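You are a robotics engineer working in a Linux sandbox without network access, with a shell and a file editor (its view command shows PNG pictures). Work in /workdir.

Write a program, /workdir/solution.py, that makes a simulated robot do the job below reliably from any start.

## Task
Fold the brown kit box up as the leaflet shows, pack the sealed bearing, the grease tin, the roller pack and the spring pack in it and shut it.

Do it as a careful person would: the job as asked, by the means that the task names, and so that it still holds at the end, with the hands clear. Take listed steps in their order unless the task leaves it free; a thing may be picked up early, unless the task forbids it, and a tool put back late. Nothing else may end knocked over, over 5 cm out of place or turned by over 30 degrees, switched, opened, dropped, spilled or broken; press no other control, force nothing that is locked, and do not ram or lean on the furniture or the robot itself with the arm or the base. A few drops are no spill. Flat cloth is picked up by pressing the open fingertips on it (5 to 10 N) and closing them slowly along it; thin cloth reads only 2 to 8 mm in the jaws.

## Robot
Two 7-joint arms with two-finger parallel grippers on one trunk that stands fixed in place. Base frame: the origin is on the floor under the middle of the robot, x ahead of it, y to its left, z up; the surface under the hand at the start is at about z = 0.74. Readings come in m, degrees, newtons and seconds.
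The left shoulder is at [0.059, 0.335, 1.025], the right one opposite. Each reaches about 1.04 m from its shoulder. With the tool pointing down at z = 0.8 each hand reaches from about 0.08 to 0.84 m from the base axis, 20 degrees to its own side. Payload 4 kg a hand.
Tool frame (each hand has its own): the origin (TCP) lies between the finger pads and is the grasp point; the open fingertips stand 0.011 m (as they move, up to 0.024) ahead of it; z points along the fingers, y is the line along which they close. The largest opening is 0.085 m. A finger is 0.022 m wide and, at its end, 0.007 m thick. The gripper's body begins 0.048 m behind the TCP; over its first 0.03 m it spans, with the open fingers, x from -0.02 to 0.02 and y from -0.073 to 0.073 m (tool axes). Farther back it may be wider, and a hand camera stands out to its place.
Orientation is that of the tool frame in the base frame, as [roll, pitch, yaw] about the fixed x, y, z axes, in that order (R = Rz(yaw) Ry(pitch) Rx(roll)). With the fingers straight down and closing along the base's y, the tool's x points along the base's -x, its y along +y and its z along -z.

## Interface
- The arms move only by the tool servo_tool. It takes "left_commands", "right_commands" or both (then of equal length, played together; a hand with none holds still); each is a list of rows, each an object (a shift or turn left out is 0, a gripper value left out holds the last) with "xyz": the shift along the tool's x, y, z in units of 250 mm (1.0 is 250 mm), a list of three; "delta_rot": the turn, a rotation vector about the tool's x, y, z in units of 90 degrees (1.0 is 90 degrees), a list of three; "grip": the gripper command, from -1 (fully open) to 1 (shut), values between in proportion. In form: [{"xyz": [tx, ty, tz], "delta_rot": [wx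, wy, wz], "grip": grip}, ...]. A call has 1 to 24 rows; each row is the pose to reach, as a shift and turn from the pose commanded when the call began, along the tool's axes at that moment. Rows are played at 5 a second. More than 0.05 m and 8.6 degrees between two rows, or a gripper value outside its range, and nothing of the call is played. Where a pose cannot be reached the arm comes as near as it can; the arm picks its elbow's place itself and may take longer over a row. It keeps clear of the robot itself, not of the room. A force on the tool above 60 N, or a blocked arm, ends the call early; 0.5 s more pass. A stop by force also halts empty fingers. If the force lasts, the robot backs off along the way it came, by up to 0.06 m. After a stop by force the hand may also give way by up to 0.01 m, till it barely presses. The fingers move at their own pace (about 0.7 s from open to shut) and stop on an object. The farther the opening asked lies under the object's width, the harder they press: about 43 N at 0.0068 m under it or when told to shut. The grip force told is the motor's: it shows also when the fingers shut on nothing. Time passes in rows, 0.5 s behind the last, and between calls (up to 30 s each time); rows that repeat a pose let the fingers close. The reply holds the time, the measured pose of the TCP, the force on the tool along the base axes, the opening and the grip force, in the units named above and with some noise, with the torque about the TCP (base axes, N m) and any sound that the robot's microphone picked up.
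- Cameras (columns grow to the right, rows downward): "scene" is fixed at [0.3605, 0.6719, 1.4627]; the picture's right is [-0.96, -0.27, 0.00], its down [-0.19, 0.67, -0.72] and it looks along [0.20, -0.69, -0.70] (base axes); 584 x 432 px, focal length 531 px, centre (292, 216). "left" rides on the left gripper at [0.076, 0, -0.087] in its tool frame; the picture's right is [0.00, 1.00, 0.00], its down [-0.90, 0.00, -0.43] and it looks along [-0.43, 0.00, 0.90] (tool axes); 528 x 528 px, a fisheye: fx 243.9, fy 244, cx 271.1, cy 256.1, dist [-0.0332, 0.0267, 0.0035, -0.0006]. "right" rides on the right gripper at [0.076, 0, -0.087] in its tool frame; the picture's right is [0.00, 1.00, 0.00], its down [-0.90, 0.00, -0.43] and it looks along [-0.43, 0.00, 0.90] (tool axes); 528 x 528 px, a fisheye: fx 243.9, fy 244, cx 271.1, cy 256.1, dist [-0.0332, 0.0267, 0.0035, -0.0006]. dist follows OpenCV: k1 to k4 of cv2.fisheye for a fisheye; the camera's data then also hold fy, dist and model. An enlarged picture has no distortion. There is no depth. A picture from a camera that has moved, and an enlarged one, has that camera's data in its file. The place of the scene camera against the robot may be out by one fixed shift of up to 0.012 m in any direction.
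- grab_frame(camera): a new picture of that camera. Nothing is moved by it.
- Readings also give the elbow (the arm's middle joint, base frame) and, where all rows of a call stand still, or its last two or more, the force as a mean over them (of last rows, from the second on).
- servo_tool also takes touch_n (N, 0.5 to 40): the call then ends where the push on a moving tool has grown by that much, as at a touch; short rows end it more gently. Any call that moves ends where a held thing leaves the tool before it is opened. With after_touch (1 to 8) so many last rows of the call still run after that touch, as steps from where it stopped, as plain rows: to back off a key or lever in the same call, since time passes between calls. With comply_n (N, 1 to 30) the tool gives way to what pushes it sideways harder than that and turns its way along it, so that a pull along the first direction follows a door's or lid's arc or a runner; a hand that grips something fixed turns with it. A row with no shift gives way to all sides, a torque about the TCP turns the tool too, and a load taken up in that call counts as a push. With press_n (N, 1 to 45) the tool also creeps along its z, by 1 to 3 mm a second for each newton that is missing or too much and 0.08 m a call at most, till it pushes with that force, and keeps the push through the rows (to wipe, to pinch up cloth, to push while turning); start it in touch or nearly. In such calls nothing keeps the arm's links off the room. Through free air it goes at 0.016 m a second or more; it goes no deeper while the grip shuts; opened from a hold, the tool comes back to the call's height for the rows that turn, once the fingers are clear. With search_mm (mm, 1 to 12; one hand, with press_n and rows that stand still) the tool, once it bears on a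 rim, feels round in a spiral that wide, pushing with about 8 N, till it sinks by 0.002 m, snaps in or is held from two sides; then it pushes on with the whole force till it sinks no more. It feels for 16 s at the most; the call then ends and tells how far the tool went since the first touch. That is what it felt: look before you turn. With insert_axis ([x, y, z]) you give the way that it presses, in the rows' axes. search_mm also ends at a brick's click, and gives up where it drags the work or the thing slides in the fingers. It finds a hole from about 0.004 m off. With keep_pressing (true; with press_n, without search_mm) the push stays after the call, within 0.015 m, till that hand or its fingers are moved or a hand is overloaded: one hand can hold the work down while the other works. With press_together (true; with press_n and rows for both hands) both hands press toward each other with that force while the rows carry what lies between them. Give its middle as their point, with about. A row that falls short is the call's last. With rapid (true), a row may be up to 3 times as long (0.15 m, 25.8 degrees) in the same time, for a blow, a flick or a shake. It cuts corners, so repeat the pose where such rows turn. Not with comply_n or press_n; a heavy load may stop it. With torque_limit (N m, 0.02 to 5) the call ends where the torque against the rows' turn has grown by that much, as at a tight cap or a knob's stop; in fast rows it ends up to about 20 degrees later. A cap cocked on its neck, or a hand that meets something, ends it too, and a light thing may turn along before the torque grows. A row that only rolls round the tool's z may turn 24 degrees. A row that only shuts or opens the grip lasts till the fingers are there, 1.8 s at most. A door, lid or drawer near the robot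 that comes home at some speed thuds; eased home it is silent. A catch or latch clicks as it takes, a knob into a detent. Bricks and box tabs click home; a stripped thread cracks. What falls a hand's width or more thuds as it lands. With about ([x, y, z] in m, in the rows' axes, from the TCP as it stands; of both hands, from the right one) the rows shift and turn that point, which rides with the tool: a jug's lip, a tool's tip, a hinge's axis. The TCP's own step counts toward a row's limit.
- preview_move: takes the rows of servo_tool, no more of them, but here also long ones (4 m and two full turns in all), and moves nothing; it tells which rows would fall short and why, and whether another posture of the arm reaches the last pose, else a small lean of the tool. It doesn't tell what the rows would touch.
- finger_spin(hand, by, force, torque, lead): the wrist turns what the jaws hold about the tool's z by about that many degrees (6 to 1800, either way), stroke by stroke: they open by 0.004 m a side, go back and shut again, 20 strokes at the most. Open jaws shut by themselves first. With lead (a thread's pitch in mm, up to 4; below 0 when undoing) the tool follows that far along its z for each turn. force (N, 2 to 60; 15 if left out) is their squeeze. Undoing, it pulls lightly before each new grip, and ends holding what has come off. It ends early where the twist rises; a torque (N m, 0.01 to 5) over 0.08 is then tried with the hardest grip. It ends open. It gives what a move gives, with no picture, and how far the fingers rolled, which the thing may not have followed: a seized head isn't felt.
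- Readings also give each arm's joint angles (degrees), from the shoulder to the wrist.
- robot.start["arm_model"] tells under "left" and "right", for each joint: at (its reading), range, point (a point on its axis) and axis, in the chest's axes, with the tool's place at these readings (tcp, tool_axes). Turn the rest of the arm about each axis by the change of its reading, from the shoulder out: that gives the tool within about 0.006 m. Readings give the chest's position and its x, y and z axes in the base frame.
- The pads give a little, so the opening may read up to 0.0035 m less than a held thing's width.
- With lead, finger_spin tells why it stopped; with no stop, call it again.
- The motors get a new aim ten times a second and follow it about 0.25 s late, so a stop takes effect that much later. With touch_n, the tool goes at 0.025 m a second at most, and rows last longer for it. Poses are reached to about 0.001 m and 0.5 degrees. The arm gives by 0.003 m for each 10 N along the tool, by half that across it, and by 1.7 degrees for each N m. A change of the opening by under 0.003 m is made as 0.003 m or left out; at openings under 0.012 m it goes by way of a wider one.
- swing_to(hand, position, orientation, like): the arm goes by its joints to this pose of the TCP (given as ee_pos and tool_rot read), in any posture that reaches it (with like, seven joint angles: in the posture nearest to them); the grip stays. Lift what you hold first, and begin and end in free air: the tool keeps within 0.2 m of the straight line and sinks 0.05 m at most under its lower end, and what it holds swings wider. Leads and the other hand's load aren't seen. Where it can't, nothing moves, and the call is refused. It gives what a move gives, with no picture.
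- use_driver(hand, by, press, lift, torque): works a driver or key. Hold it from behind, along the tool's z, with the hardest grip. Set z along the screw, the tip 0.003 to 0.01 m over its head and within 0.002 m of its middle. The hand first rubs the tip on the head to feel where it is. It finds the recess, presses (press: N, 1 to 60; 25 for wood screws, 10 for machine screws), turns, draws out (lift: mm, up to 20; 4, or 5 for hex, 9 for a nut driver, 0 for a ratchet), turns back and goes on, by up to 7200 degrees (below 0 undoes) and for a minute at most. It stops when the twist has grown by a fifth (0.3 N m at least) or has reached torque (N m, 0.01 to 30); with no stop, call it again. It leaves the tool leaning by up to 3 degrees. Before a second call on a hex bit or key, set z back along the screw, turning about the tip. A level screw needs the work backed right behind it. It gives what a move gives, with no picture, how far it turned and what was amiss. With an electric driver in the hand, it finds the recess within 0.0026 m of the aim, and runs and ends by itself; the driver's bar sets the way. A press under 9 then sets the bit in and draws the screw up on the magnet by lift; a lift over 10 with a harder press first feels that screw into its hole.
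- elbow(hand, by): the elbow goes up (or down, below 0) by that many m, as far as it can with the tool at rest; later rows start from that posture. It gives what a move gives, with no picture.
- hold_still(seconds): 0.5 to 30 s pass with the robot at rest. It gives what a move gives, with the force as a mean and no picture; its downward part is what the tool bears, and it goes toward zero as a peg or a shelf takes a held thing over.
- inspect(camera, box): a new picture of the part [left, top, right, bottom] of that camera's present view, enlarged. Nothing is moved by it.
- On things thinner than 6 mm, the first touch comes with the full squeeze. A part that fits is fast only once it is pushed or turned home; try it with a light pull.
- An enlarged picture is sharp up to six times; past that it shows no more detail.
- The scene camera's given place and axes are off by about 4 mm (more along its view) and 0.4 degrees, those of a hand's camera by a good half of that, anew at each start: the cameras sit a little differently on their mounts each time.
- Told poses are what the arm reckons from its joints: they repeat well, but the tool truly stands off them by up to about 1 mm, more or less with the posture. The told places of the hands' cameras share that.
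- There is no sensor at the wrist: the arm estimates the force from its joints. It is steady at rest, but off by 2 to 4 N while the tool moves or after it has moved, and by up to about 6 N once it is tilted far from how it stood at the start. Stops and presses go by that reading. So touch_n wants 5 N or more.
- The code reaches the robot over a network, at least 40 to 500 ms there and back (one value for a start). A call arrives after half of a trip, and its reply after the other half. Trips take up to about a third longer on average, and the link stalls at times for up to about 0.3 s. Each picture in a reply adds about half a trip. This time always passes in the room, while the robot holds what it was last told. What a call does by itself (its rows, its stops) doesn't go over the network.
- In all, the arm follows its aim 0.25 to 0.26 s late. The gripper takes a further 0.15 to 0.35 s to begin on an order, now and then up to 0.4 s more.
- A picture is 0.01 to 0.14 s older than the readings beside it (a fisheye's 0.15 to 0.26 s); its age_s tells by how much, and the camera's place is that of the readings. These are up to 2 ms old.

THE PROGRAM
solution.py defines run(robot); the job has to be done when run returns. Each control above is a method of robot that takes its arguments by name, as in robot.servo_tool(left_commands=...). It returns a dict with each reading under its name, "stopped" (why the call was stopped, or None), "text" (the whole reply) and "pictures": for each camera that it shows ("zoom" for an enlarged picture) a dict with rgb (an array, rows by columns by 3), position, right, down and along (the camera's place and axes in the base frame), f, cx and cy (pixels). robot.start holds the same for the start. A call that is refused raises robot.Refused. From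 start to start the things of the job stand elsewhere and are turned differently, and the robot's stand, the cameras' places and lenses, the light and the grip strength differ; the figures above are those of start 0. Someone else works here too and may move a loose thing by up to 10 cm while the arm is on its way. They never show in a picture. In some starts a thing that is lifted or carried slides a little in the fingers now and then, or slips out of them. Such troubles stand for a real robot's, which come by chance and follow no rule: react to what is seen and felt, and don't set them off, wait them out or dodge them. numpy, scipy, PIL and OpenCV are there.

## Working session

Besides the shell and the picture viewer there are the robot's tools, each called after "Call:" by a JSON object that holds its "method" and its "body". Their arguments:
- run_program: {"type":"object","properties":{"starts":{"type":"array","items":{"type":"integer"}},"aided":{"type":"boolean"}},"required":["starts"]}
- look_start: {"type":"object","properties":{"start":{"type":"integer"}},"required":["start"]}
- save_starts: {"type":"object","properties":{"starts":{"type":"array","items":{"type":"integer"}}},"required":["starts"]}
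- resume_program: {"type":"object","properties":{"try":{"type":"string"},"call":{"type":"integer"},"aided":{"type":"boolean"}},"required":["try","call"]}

Start 0 reads:
clock: 0.0
left_ee_pos: [0.5153, 0.1726, 1.0162]
left_tool_rot: [-180.0, 0.0, -179.9]
left_contact_force: [0.0, 0.0, 0.0]
left_moment: [0.0, 0.0, 0.0]
left_opening: 0.0852
left_grip_force: 0.0
left_joint angles: [-6.9, 31.3, -43.9, 78.7, 21.6, 78.4, 142.9]
left_elbow: [0.2729, 0.363, 1.3861]
right_ee_pos: [0.489, -0.2372, 1.0006]
right_tool_rot: [180.0, 0.1, -180.0]
right_contact_force: [0.0, 0.0, 0.0]
right_moment: [0.0, 0.0, 0.0]
right_opening: 0.0852
right_grip_force: 0.1
right_joint angles: [-24.9, 31.4, -59.1, 89.1, 27.5, 75.2, 142.3]
right_elbow: [0.251, -0.4281, 1.3868]
chest position: [-0.0001, -0.0, 1.0247]
chest axes: [[1.0, 0.0, 0.0], [0.0, 1.0, 0.0], [0.0, 0.0, 1.0]]
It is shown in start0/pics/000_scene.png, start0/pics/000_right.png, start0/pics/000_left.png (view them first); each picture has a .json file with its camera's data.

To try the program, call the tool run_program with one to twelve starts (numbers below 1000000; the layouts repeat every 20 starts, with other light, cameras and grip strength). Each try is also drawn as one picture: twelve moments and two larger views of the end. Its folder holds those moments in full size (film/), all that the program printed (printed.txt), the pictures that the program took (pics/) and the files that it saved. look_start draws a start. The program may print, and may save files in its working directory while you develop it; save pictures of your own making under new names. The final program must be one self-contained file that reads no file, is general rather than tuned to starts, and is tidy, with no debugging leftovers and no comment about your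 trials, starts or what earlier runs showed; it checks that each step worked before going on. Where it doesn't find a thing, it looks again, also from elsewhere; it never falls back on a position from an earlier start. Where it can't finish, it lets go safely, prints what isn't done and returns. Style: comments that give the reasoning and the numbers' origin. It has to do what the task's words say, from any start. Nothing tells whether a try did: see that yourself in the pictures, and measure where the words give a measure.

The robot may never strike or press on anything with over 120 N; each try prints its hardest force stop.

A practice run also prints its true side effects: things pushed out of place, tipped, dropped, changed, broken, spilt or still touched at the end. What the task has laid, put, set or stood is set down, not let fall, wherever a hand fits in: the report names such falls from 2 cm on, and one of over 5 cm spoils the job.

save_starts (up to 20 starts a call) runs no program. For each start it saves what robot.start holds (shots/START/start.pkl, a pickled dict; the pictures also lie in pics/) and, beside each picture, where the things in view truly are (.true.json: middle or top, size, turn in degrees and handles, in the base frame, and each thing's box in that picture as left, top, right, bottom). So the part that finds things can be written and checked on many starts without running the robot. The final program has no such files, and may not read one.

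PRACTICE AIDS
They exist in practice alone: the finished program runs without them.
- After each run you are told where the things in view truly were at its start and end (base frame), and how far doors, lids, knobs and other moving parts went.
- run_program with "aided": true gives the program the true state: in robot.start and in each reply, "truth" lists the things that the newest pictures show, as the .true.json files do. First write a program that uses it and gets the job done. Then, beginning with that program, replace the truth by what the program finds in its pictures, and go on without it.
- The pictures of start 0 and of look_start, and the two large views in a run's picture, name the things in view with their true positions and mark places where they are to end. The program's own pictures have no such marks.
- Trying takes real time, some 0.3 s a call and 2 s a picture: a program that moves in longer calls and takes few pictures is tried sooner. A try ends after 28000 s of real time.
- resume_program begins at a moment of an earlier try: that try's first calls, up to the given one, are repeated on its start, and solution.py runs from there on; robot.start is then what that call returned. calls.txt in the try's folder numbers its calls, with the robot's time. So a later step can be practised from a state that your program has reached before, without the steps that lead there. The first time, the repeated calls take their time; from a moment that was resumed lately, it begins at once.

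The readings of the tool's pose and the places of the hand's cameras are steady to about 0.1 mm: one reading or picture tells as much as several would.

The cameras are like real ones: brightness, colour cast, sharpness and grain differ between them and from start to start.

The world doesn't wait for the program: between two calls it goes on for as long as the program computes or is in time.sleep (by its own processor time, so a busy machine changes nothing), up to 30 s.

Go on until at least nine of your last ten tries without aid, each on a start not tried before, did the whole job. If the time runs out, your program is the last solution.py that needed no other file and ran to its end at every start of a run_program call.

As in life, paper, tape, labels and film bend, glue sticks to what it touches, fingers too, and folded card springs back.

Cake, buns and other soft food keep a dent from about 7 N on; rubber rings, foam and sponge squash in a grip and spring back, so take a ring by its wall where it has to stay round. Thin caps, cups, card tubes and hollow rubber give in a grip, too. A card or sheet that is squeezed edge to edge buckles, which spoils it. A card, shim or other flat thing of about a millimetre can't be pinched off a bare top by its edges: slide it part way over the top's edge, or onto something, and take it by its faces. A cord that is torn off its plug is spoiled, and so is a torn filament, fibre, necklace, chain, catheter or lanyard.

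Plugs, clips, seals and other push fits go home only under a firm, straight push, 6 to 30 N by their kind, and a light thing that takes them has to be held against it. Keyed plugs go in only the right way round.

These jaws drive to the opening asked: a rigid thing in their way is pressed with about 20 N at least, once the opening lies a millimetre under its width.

```bash
cd /workdir; ls -laR . | head -50; cat start0/pics/*.json; nproc; free -g; python3 -c "import cv2, scipy, numpy; print(cv2.__version__, scipy.__version__, numpy.__version__)"
```

```text
.:
total 16
drwxr-xr-x  4 agent agent 4096 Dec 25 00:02 .
drwxr-xr-x 22 root  root  4096 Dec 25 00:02 ..
drwxr-xr-x  2 agent agent 4096 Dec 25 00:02 pics
drwxr-xr-x  3 agent agent 4096 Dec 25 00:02 start0

./pics:
total 8
drwxr-xr-x 2 agent agent 4096 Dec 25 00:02 .
drwxr-xr-x 4 agent agent 4096 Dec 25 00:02 ..

./start0:
total 12
drwxr-xr-x 3 agent agent 4096 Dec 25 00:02 .
drwxr-xr-x 4 agent agent 4096 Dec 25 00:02 ..
drwxr-xr-x 2 agent agent 4096 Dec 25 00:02 pics

./start0/pics:
total 1084
drwxr-xr-x 2 agent agent   4096 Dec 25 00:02 .
drwxr-xr-x 3 agent agent   4096 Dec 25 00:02 ..
-rw-r--r-- 1 agent agent    270 Jan  1  1970 000_left.json
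-rw-r--r-- 1 agent agent 351295 Jan  1  1970 000_left.png
-rw-r--r-- 1 agent agent    274 Jan  1  1970 000_right.json
-rw-r--r-- 1 agent agent 378896 Jan  1  1970 000_right.png
-rw-r--r-- 1 agent agent    197 Jan  1  1970 000_scene.json
-rw-r--r-- 1 agent agent 354856 Jan  1  1970 000_scene.png
{"position": [0.4394, 0.172, 1.1039], "right": [-0.0006, 1.0, 0.0004], "down": [0.9021, 0.0004, 0.4314], "along": [0.4314, 0.0008, -0.9021], "f": 243.9, "cx": 271.1, "cy": 256.1, "fy": 244.0, "dist": [-0.0332, 0.0267, 0.0035, -0.0006], "model": "fisheye", "age_s": 0.22}{"position": [0.4142, -0.2371, 1.0866], "right": [0.0012, 1.0, -0.0003], "down": [0.9018, -0.001, 0.4322], "along": [0.4322, -0.0008, -0.9018], "f": 243.9, "cx": 271.1, "cy": 256.1, "fy": 244.0, "dist": [-0.0332, 0.0267, 0.0035, -0.0006], "model": "fisheye", "age_s": 0.237}{"position": [0.3605, 0.6719, 1.4627], "right": [-0.9622, -0.2724, 0.0], "down": [-0.1901, 0.6717, -0.716], "along": [0.195, -0.6889, -0.6981], "f": 530.9, "cx": 292.0, "cy": 216.0, "age_s": 0.099}2
               total        used        free      shared  buff/cache   available
Mem:               3           0           3           0           0           3
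Swap:              0           0           0
4.12.0 1.16.1 2.3.5
```

View /workdir/start0/pics/000_scene.png

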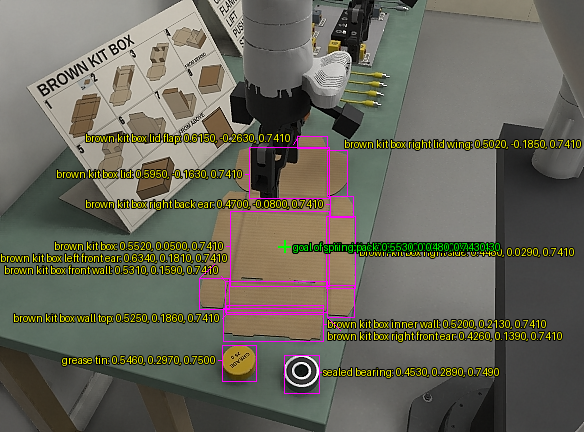

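View /workdir/start0/pics/000_right.png

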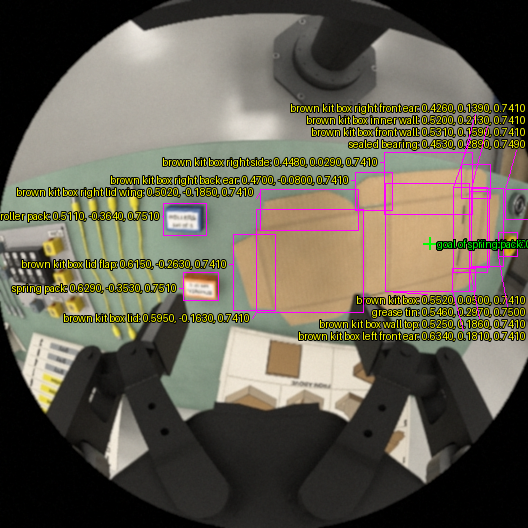

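View /workdir/start0/pics/000_left.png

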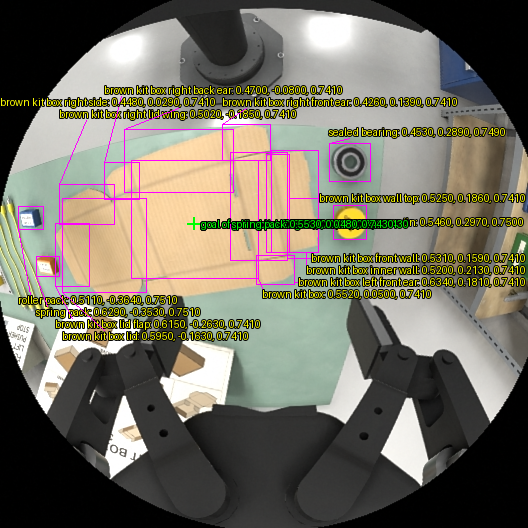

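Call:
{"method": "save_starts", "body": {"starts": [0,1,2,3,4,5,6,7,8,9,10,11,12,13,14,15,16,17,18,19]}}

```text
shots/0: start.pkl, pics/000_scene.true.json, pics/000_right.true.json, pics/000_left.true.json
shots/1: start.pkl, pics/000_scene.true.json, pics/000_right.true.json, pics/000_left.true.json
shots/2: start.pkl, pics/000_scene.true.json, pics/000_right.true.json, pics/000_left.true.json
shots/3: start.pkl, pics/000_scene.true.json, pics/000_right.true.json, pics/000_left.true.json
shots/4: start.pkl, pics/000_scene.true.json, pics/000_right.true.json, pics/000_left.true.json
shots/5: start.pkl, pics/000_scene.true.json, pics/000_right.true.json, pics/000_left.true.json
shots/6: start.pkl, pics/000_scene.true.json, pics/000_right.true.json, pics/000_left.true.json
shots/7: start.pkl, pics/000_scene.true.json, pics/000_right.true.json, pics/000_left.true.json
shots/8: start.pkl, pics/000_scene.true.json, pics/000_right.true.json, pics/000_left.true.json
shots/9: start.pkl, pics/000_scene.true.json, pics/000_right.true.json, pics/000_left.true.json
shots/10: start.pkl, pics/000_scene.true.json, pics/000_right.true.json, pics/000_left.true.json
shots/11: start.pkl, pics/000_scene.true.json, pics/000_right.true.json, pics/000_left.true.json
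shots/12: start.pkl, pics/000_scene.true.json, pics/000_right.true.json, pics/000_left.true.json
shots/13: start.pkl, pics/000_scene.true.json, pics/000_right.true.json, pics/000_left.true.json
shots/14: start.pkl, pics/000_scene.true.json, pics/000_right.true.json, pics/000_left.true.json
shots/15: start.pkl, pics/000_scene.true.json, pics/000_right.true.json, pics/000_left.true.json
shots/16: start.pkl, pics/000_scene.true.json, pics/000_right.true.json, pics/000_left.true.json
shots/17: start.pkl, pics/000_scene.true.json, pics/000_right.true.json, pics/000_left.true.json
shots/18: start.pkl, pics/000_scene.true.json, pics/000_right.true.json, pics/000_left.true.json
shots/19: start.pkl, pics/000_scene.true.json, pics/000_right.true.json, pics/000_left.true.json
```

```bash
cd /workdir; ls shots/0 shots/0/pics; cat shots/0/pics/000_scene.true.json; echo; cat shots/0/pics/000_left.true.json; python3 -c "
import pickle
d=pickle.load(open('shots/0/start.pkl','rb'))
for k,v in d.items():
    if k!='pictures': print(k,':',v)
"
```

```text
shots/0:
pics
start.pkl

shots/0/pics:
000_left.json
000_left.png
000_left.true.json
000_right.json
000_right.png
000_right.true.json
000_scene.json
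000_scene.png
000_scene.true.json
{"time_s": 0.0, "things": [{"name": "brown kit box", "centre": [0.552, 0.05, 0.741], "size": [0.163, 0.173, 0.003], "yaw": -169.0, "tilt": 0, "foot_top_z": [0.74, 0.743], "box": [230, 211, 329, 286]}, {"name": "sealed bearing", "centre": [0.453, 0.289, 0.749], "size": [0.052, 0.052, 0.018], "yaw": -17.0, "tilt": 0, "foot_top_z": [0.74, 0.758], "box": [284, 355, 319, 393]}, {"name": "brown kit box inside", "top": [0.553, 0.048, 0.743], "size": [0.136, 0.136], "yaw": -169.0}, {"name": "grease tin", "centre": [0.546, 0.297, 0.75], "size": [0.049, 0.049, 0.02], "yaw": 57.0, "tilt": 0, "foot_top_z": [0.74, 0.76], "box": [222, 345, 256, 381]}, {"name": "roller pack", "centre": [0.511, -0.364, 0.751], "size": [0.056, 0.036, 0.022], "yaw": 86.0, "tilt": 0, "foot_top_z": [0.74, 0.762]}, {"name": "spring pack", "centre": [0.629, -0.353, 0.751], "size": [0.056, 0.036, 0.022], "yaw": -95.0, "tilt": 0, "foot_top_z": [0.74, 0.762]}, {"name": "brown kit box right lid wing", "centre": [0.502, -0.185, 0.741], "handles": [[0.49, -0.199, 0.741]], "moves": "turns", "axis": [-0.2, 0.98, 0.0], "pivot": [0.52, -0.179, 0.741], "now": 0.0, "shut_open": [90.0, 0.0], "box": [327, 150, 347, 196]}, {"name": "brown kit box wall top", "centre": [0.525, 0.186, 0.741], "moves": "turns", "axis": [0.98, 0.2, 0.0], "pivot": [0.526, 0.183, 0.741], "now": -0.0, "shut_open": [90.0, 0.0], "box": [226, 305, 323, 314]}, {"name": "brown kit box front wall", "centre": [0.531, 0.159, 0.741], "moves": "turns", "axis": [0.98, 0.2, 0.0], "pivot": [0.535, 0.135, 0.741], "now": -0.0, "shut_open": [90.0, 0.0], "box": [225, 281, 327, 312]}, {"name": "brown kit box inner wall", "centre": [0.52, 0.213, 0.741], "handles": [[0.517, 0.229, 0.741]], "moves": "turns", "axis": [0.98, 0.2, 0.0], "pivot":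 [0.524, 0.189, 0.741], "now": 0.0, "shut_open": [90.0, 0.0], "box": [223, 308, 323, 341]}, {"name": "brown kit box lid flap", "centre": [0.615, -0.263, 0.741], "handles": [[0.618, -0.275, 0.741]], "moves": "turns", "axis": [-0.98, -0.2, 0.0], "pivot": [0.611, -0.243, 0.741], "now": 0.0, "shut_open": [90.0, 0.0], "box": [297, 136, 327, 148]}, {"name": "brown kit box lid", "centre": [0.595, -0.163, 0.741], "moves": "turns", "axis": [-0.98, -0.2, 0.0], "pivot": [0.579, -0.083, 0.741], "now": 0.0, "shut_open": [90.0, 0.0], "box": [249, 147, 329, 198]}, {"name": "brown kit box right front ear", "centre": [0.426, 0.139, 0.741], "handles": [[0.426, 0.162, 0.741]], "moves": "turns", "axis": [0.98, 0.2, 0.0], "pivot": [0.431, 0.11, 0.741], "now": -0.0, "shut_open": [90.0, 0.0], "box": [327, 285, 354, 317]}, {"name": "brown kit box left front ear", "centre": [0.634, 0.181, 0.741], "handles": [[0.62, 0.201, 0.741]], "moves": "turns", "axis": [0.98, 0.2, 0.0], "pivot": [0.641, 0.152, 0.741], "now": -0.0, "shut_open": [90.0, 0.0], "box": [199, 278, 229, 309]}, {"name": "brown kit box right back ear", "centre": [0.47, -0.08, 0.741], "handles": [[0.479, -0.099, 0.741]], "moves": "turns", "axis": [-0.98, -0.2, 0.0], "pivot": [0.464, -0.053, 0.741], "now": 0.0, "shut_open": [90.0, 0.0], "box": [330, 196, 353, 217]}, {"name": "brown kit box right side", "centre": [0.448, 0.029, 0.741], "moves": "turns", "axis": [-0.2, 0.98, 0.0], "pivot": [0.472, 0.034, 0.741], "now": 0.0, "shut_open": [90.0, 0.0], "box": [326, 216, 355, 288]}]}
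{"time_s": 0.0, "things": [{"name": "brown kit box", "centre": [0.552, 0.05, 0.741], "size": [0.163, 0.173, 0.003], "yaw": -169.0, "tilt": 0, "foot_top_z": [0.74, 0.743], "box": [131, 160, 258, 278]}, {"name": "sealed bearing", "centre": [0.453, 0.289, 0.749], "size": [0.052, 0.052, 0.018], "yaw": -17.0, "tilt": 0, "foot_top_z": [0.74, 0.758], "box": [329, 143, 370, 181]}, {"name": "brown kit box inside", "top": [0.553, 0.048, 0.743], "size": [0.136, 0.136], "yaw": -169.0}, {"name": "grease tin", "centre": [0.546, 0.297, 0.75], "size": [0.049, 0.049, 0.02], "yaw": 57.0, "tilt": 0, "foot_top_z": [0.74, 0.76], "box": [333, 205, 366, 239]}, {"name": "roller pack", "centre": [0.511, -0.364, 0.751], "size": [0.056, 0.036, 0.022], "yaw": 86.0, "tilt": 0, "foot_top_z": [0.74, 0.762], "box": [18, 206, 43, 229]}, {"name": "spring pack", "centre": [0.629, -0.353, 0.751], "size": [0.056, 0.036, 0.022], "yaw": -95.0, "tilt": 0, "foot_top_z": [0.74, 0.762], "box": [36, 256, 59, 276]}, {"name": "brown kit box right lid wing", "centre": [0.502, -0.185, 0.741], "handles": [[0.49, -0.199, 0.741]], "moves": "turns", "axis": [-0.2, 0.98, 0.0], "pivot": [0.52, -0.179, 0.741], "now": 0.0, "shut_open": [90.0, 0.0], "box": [59, 184, 114, 224]}, {"name": "brown kit box wall top", "centre": [0.525, 0.186, 0.741], "moves": "turns", "axis": [0.98, 0.2, 0.0], "pivot": [0.526, 0.183, 0.741], "now": -0.0, "shut_open": [90.0, 0.0], "box": [266, 154, 289, 252]}, {"name": "brown kit box front wall", "centre": [0.531, 0.159, 0.741], "moves": "turns", "axis": [0.98, 0.2, 0.0], "pivot": [0.535, 0.135, 0.741], "now": -0.0, "shut_open": [90.0, 0.0], "box": [230, 152, 287, 260]}, {"name": "brown kit box inner wall", "centre": [0.52, 0.213, 0.741], "handles": [[0.517, 0.229, 0.741]], "moves": "turns", "axis":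 [0.98, 0.2, 0.0], "pivot": [0.524, 0.189, 0.741], "now": 0.0, "shut_open": [90.0, 0.0], "box": [271, 150, 318, 252]}, {"name": "brown kit box lid flap", "centre": [0.615, -0.263, 0.741], "handles": [[0.618, -0.275, 0.741]], "moves": "turns", "axis": [-0.98, -0.2, 0.0], "pivot": [0.611, -0.243, 0.741], "now": 0.0, "shut_open": [90.0, 0.0], "box": [55, 223, 89, 286]}, {"name": "brown kit box lid", "centre": [0.595, -0.163, 0.741], "moves": "turns", "axis": [-0.98, -0.2, 0.0], "pivot": [0.579, -0.083, 0.741], "now": 0.0, "shut_open": [90.0, 0.0], "box": [62, 198, 146, 292]}, {"name": "brown kit box right front ear", "centre": [0.426, 0.139, 0.741], "handles": [[0.426, 0.162, 0.741]], "moves": "turns", "axis": [0.98, 0.2, 0.0], "pivot": [0.431, 0.11, 0.741], "now": -0.0, "shut_open": [90.0, 0.0], "box": [222, 124, 270, 160]}, {"name": "brown kit box left front ear", "centre": [0.634, 0.181, 0.741], "handles": [[0.62, 0.201, 0.741]], "moves": "turns", "axis": [0.98, 0.2, 0.0], "pivot": [0.641, 0.152, 0.741], "now": -0.0, "shut_open": [90.0, 0.0], "box": [256, 255, 294, 284]}, {"name": "brown kit box right back ear", "centre": [0.47, -0.08, 0.741], "handles": [[0.479, -0.099, 0.741]], "moves": "turns", "axis": [-0.98, -0.2, 0.0], "pivot": [0.464, -0.053, 0.741], "now": 0.0, "shut_open": [90.0, 0.0], "box": [104, 162, 139, 199]}, {"name": "brown kit box right side", "centre": [0.448, 0.029, 0.741], "moves": "turns", "axis": [-0.2, 0.98, 0.0], "pivot": [0.472, 0.034, 0.741], "now": 0.0, "shut_open": [90.0, 0.0], "box": [124, 129, 233, 192]}]}stopped : None
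text : clock: 0.0
left_ee_pos: [0.5153, 0.1726, 1.0162]
left_tool_rot: [-180.0, 0.0, -179.9]
left_contact_force: [0.0, 0.0, 0.0]
left_moment: [0.0, 0.0, 0.0]
left_opening: 0.0852
left_grip_force: 0.0
left_joint angles: [-6.9, 31.3, -43.9, 78.7, 21.6, 78.4, 142.9]
left_elbow: [0.2729, 0.363, 1.3861]
right_ee_pos: [0.489, -0.2372, 1.0006]
right_tool_rot: [180.0, 0.1, -180.0]
right_contact_force: [0.0, 0.0, 0.0]
right_moment: [0.0, 0.0, 0.0]
right_opening: 0.0852
right_grip_force: 0.1
right_joint angles: [-24.9, 31.4, -59.1, 89.1, 27.5, 75.2, 142.3]
right_elbow: [0.251, -0.4281, 1.3868]
chest position: [-0.0001, -0.0, 1.0247]
chest axes: [[1.0, 0.0, 0.0], [0.0, 1.0, 0.0], [0.0, 0.0, 1.0]]
clock : 0.0
left_ee_pos : [0.5153, 0.1726, 1.0162]
left_tool_rot : [-180.0, 0.0, -179.9]
left_contact_force : [0.0, 0.0, 0.0]
left_moment : [0.0, 0.0, 0.0]
left_opening : 0.0852
left_grip_force : 0.0
left_joint angles : [-6.9, 31.3, -43.9, 78.7, 21.6, 78.4, 142.9]
left_elbow : [0.2729, 0.363, 1.3861]
right_ee_pos : [0.489, -0.2372, 1.0006]
right_tool_rot : [180.0, 0.1, -180.0]
right_contact_force : [0.0, 0.0, 0.0]
right_moment : [0.0, 0.0, 0.0]
right_opening : 0.0852
right_grip_force : 0.1
right_joint angles : [-24.9, 31.4, -59.1, 89.1, 27.5, 75.2, 142.3]
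right_elbow : [0.251, -0.4281, 1.3868]
chest position : [-0.0001, -0.0, 1.0247]
chest axes : [[1.0, 0.0, 0.0], [0.0, 1.0, 0.0], [0.0, 0.0, 1.0]]
arm_model : {'left': {'at': [-6.91, 31.33, -43.85, 78.72, 21.64, 78.43, 142.94], 'range': [[-175.0, 175.0], [-126.0, 126.0], [-175.0, 175.0], [2.0, 145.0], [-175.0, 175.0], [-117.0, 117.0], [-175.0, 175.0]], 'point': [[0.06, 0.33, -0.1284], [0.0594, 0.3353, 0.0], [0.1672, 0.3548, 0.1797], [0.2726, 0.363, 0.3617], [0.4325, 0.2351, 0.3222], [0.5153, 0.1725, 0.3009], [0.5153, 0.1725, 0.1335]], 'axis': [[0.0, 0.0, -1.0], [-0.1204, 0.9927, 0.0], [0.5162, 0.0626, 0.8542], [0.5007, 0.7871, -0.3603], [0.7824, -0.5896, -0.2006], [0.602, 0.7985, 0.001], [0.0006, 0.0009, -1.0]], 'slides': [False, False, False, False, False, False, False], 'tcp': [0.5154, 0.1726, -0.0086], 'tool_axes': [[-1.0, -0.0009, -0.0006], [-0.0009, 1.0, 0.0009], [0.0006, 0.0009, -1.0]]}, 'right': {'at': [-24.9, 31.35, -59.11, 89.11, 27.55, 75.22, 142.34], 'range': [[-175.0, 175.0], [-126.0, 126.0], [-175.0, 175.0], [2.0, 145.0], [-175.0, 175.0], [-117.0, 117.0], [-175.0, 175.0]], 'point': [[0.06, -0.33, -0.1284], [0.0577, -0.3349, 0.0], [0.1543, -0.3868, 0.1797], [0.2508, -0.4279, 0.3622], [0.4076, -0.3, 0.3121], [0.4887, -0.2373, 0.2852], [0.4888, -0.2372, 0.1177]], 'axis': [[0.0, 0.0, 1.0], [0.4211, 0.907, 0.0], [-0.4719, 0.2191, -0.854], [-0.4485, 0.7743, 0.4465], [-0.7663, -0.5902, 0.2539], [-0.6104, 0.7921, -0.0009], [-0.0015, 0.0, 1.0]], 'slides': [False, False, False, False, False, False, False], 'tcp': [0.489, -0.2372, -0.0243], 'tool_axes': [[-1.0, 0.0007, -0.0015], [0.0007, 1.0, 0.0], [0.0015, 0.0, -1.0]]}}
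```

```bash
cd /workdir; python3 -c "
import cv2,numpy as np
for g in range(2):
    ims=[cv2.imread(f'shots/{i}/pics/000_scene.png') for i in range(g*10,g*10+10)]
    print([i.shape for i in ims])
    ims=[cv2.resize(i,(584,432)) for i in ims]
    for k,i in enumerate(ims): cv2.putText(i,str(g*10+k),(5,25),0,1,(0,0,255),2)
    ims+= [np.zeros_like(ims[0])]*2
    cv2.imwrite(f'pics/m{g}.png',np.vstack([np.hstack(ims[r*3:r*3+3]) for r in range(4)]))
"
```

```text
[(432, 584, 3), (432, 584, 3), (432, 584, 3), (432, 584, 3), (432, 584, 3), (432, 584, 3), (432, 584, 3), (432, 584, 3), (432, 584, 3), (432, 584, 3)]
[(432, 584, 3), (432, 584, 3), (432, 584, 3), (432, 584, 3), (432, 584, 3), (432, 584, 3), (432, 584, 3), (432, 584, 3), (432, 584, 3), (432, 584, 3)]
```

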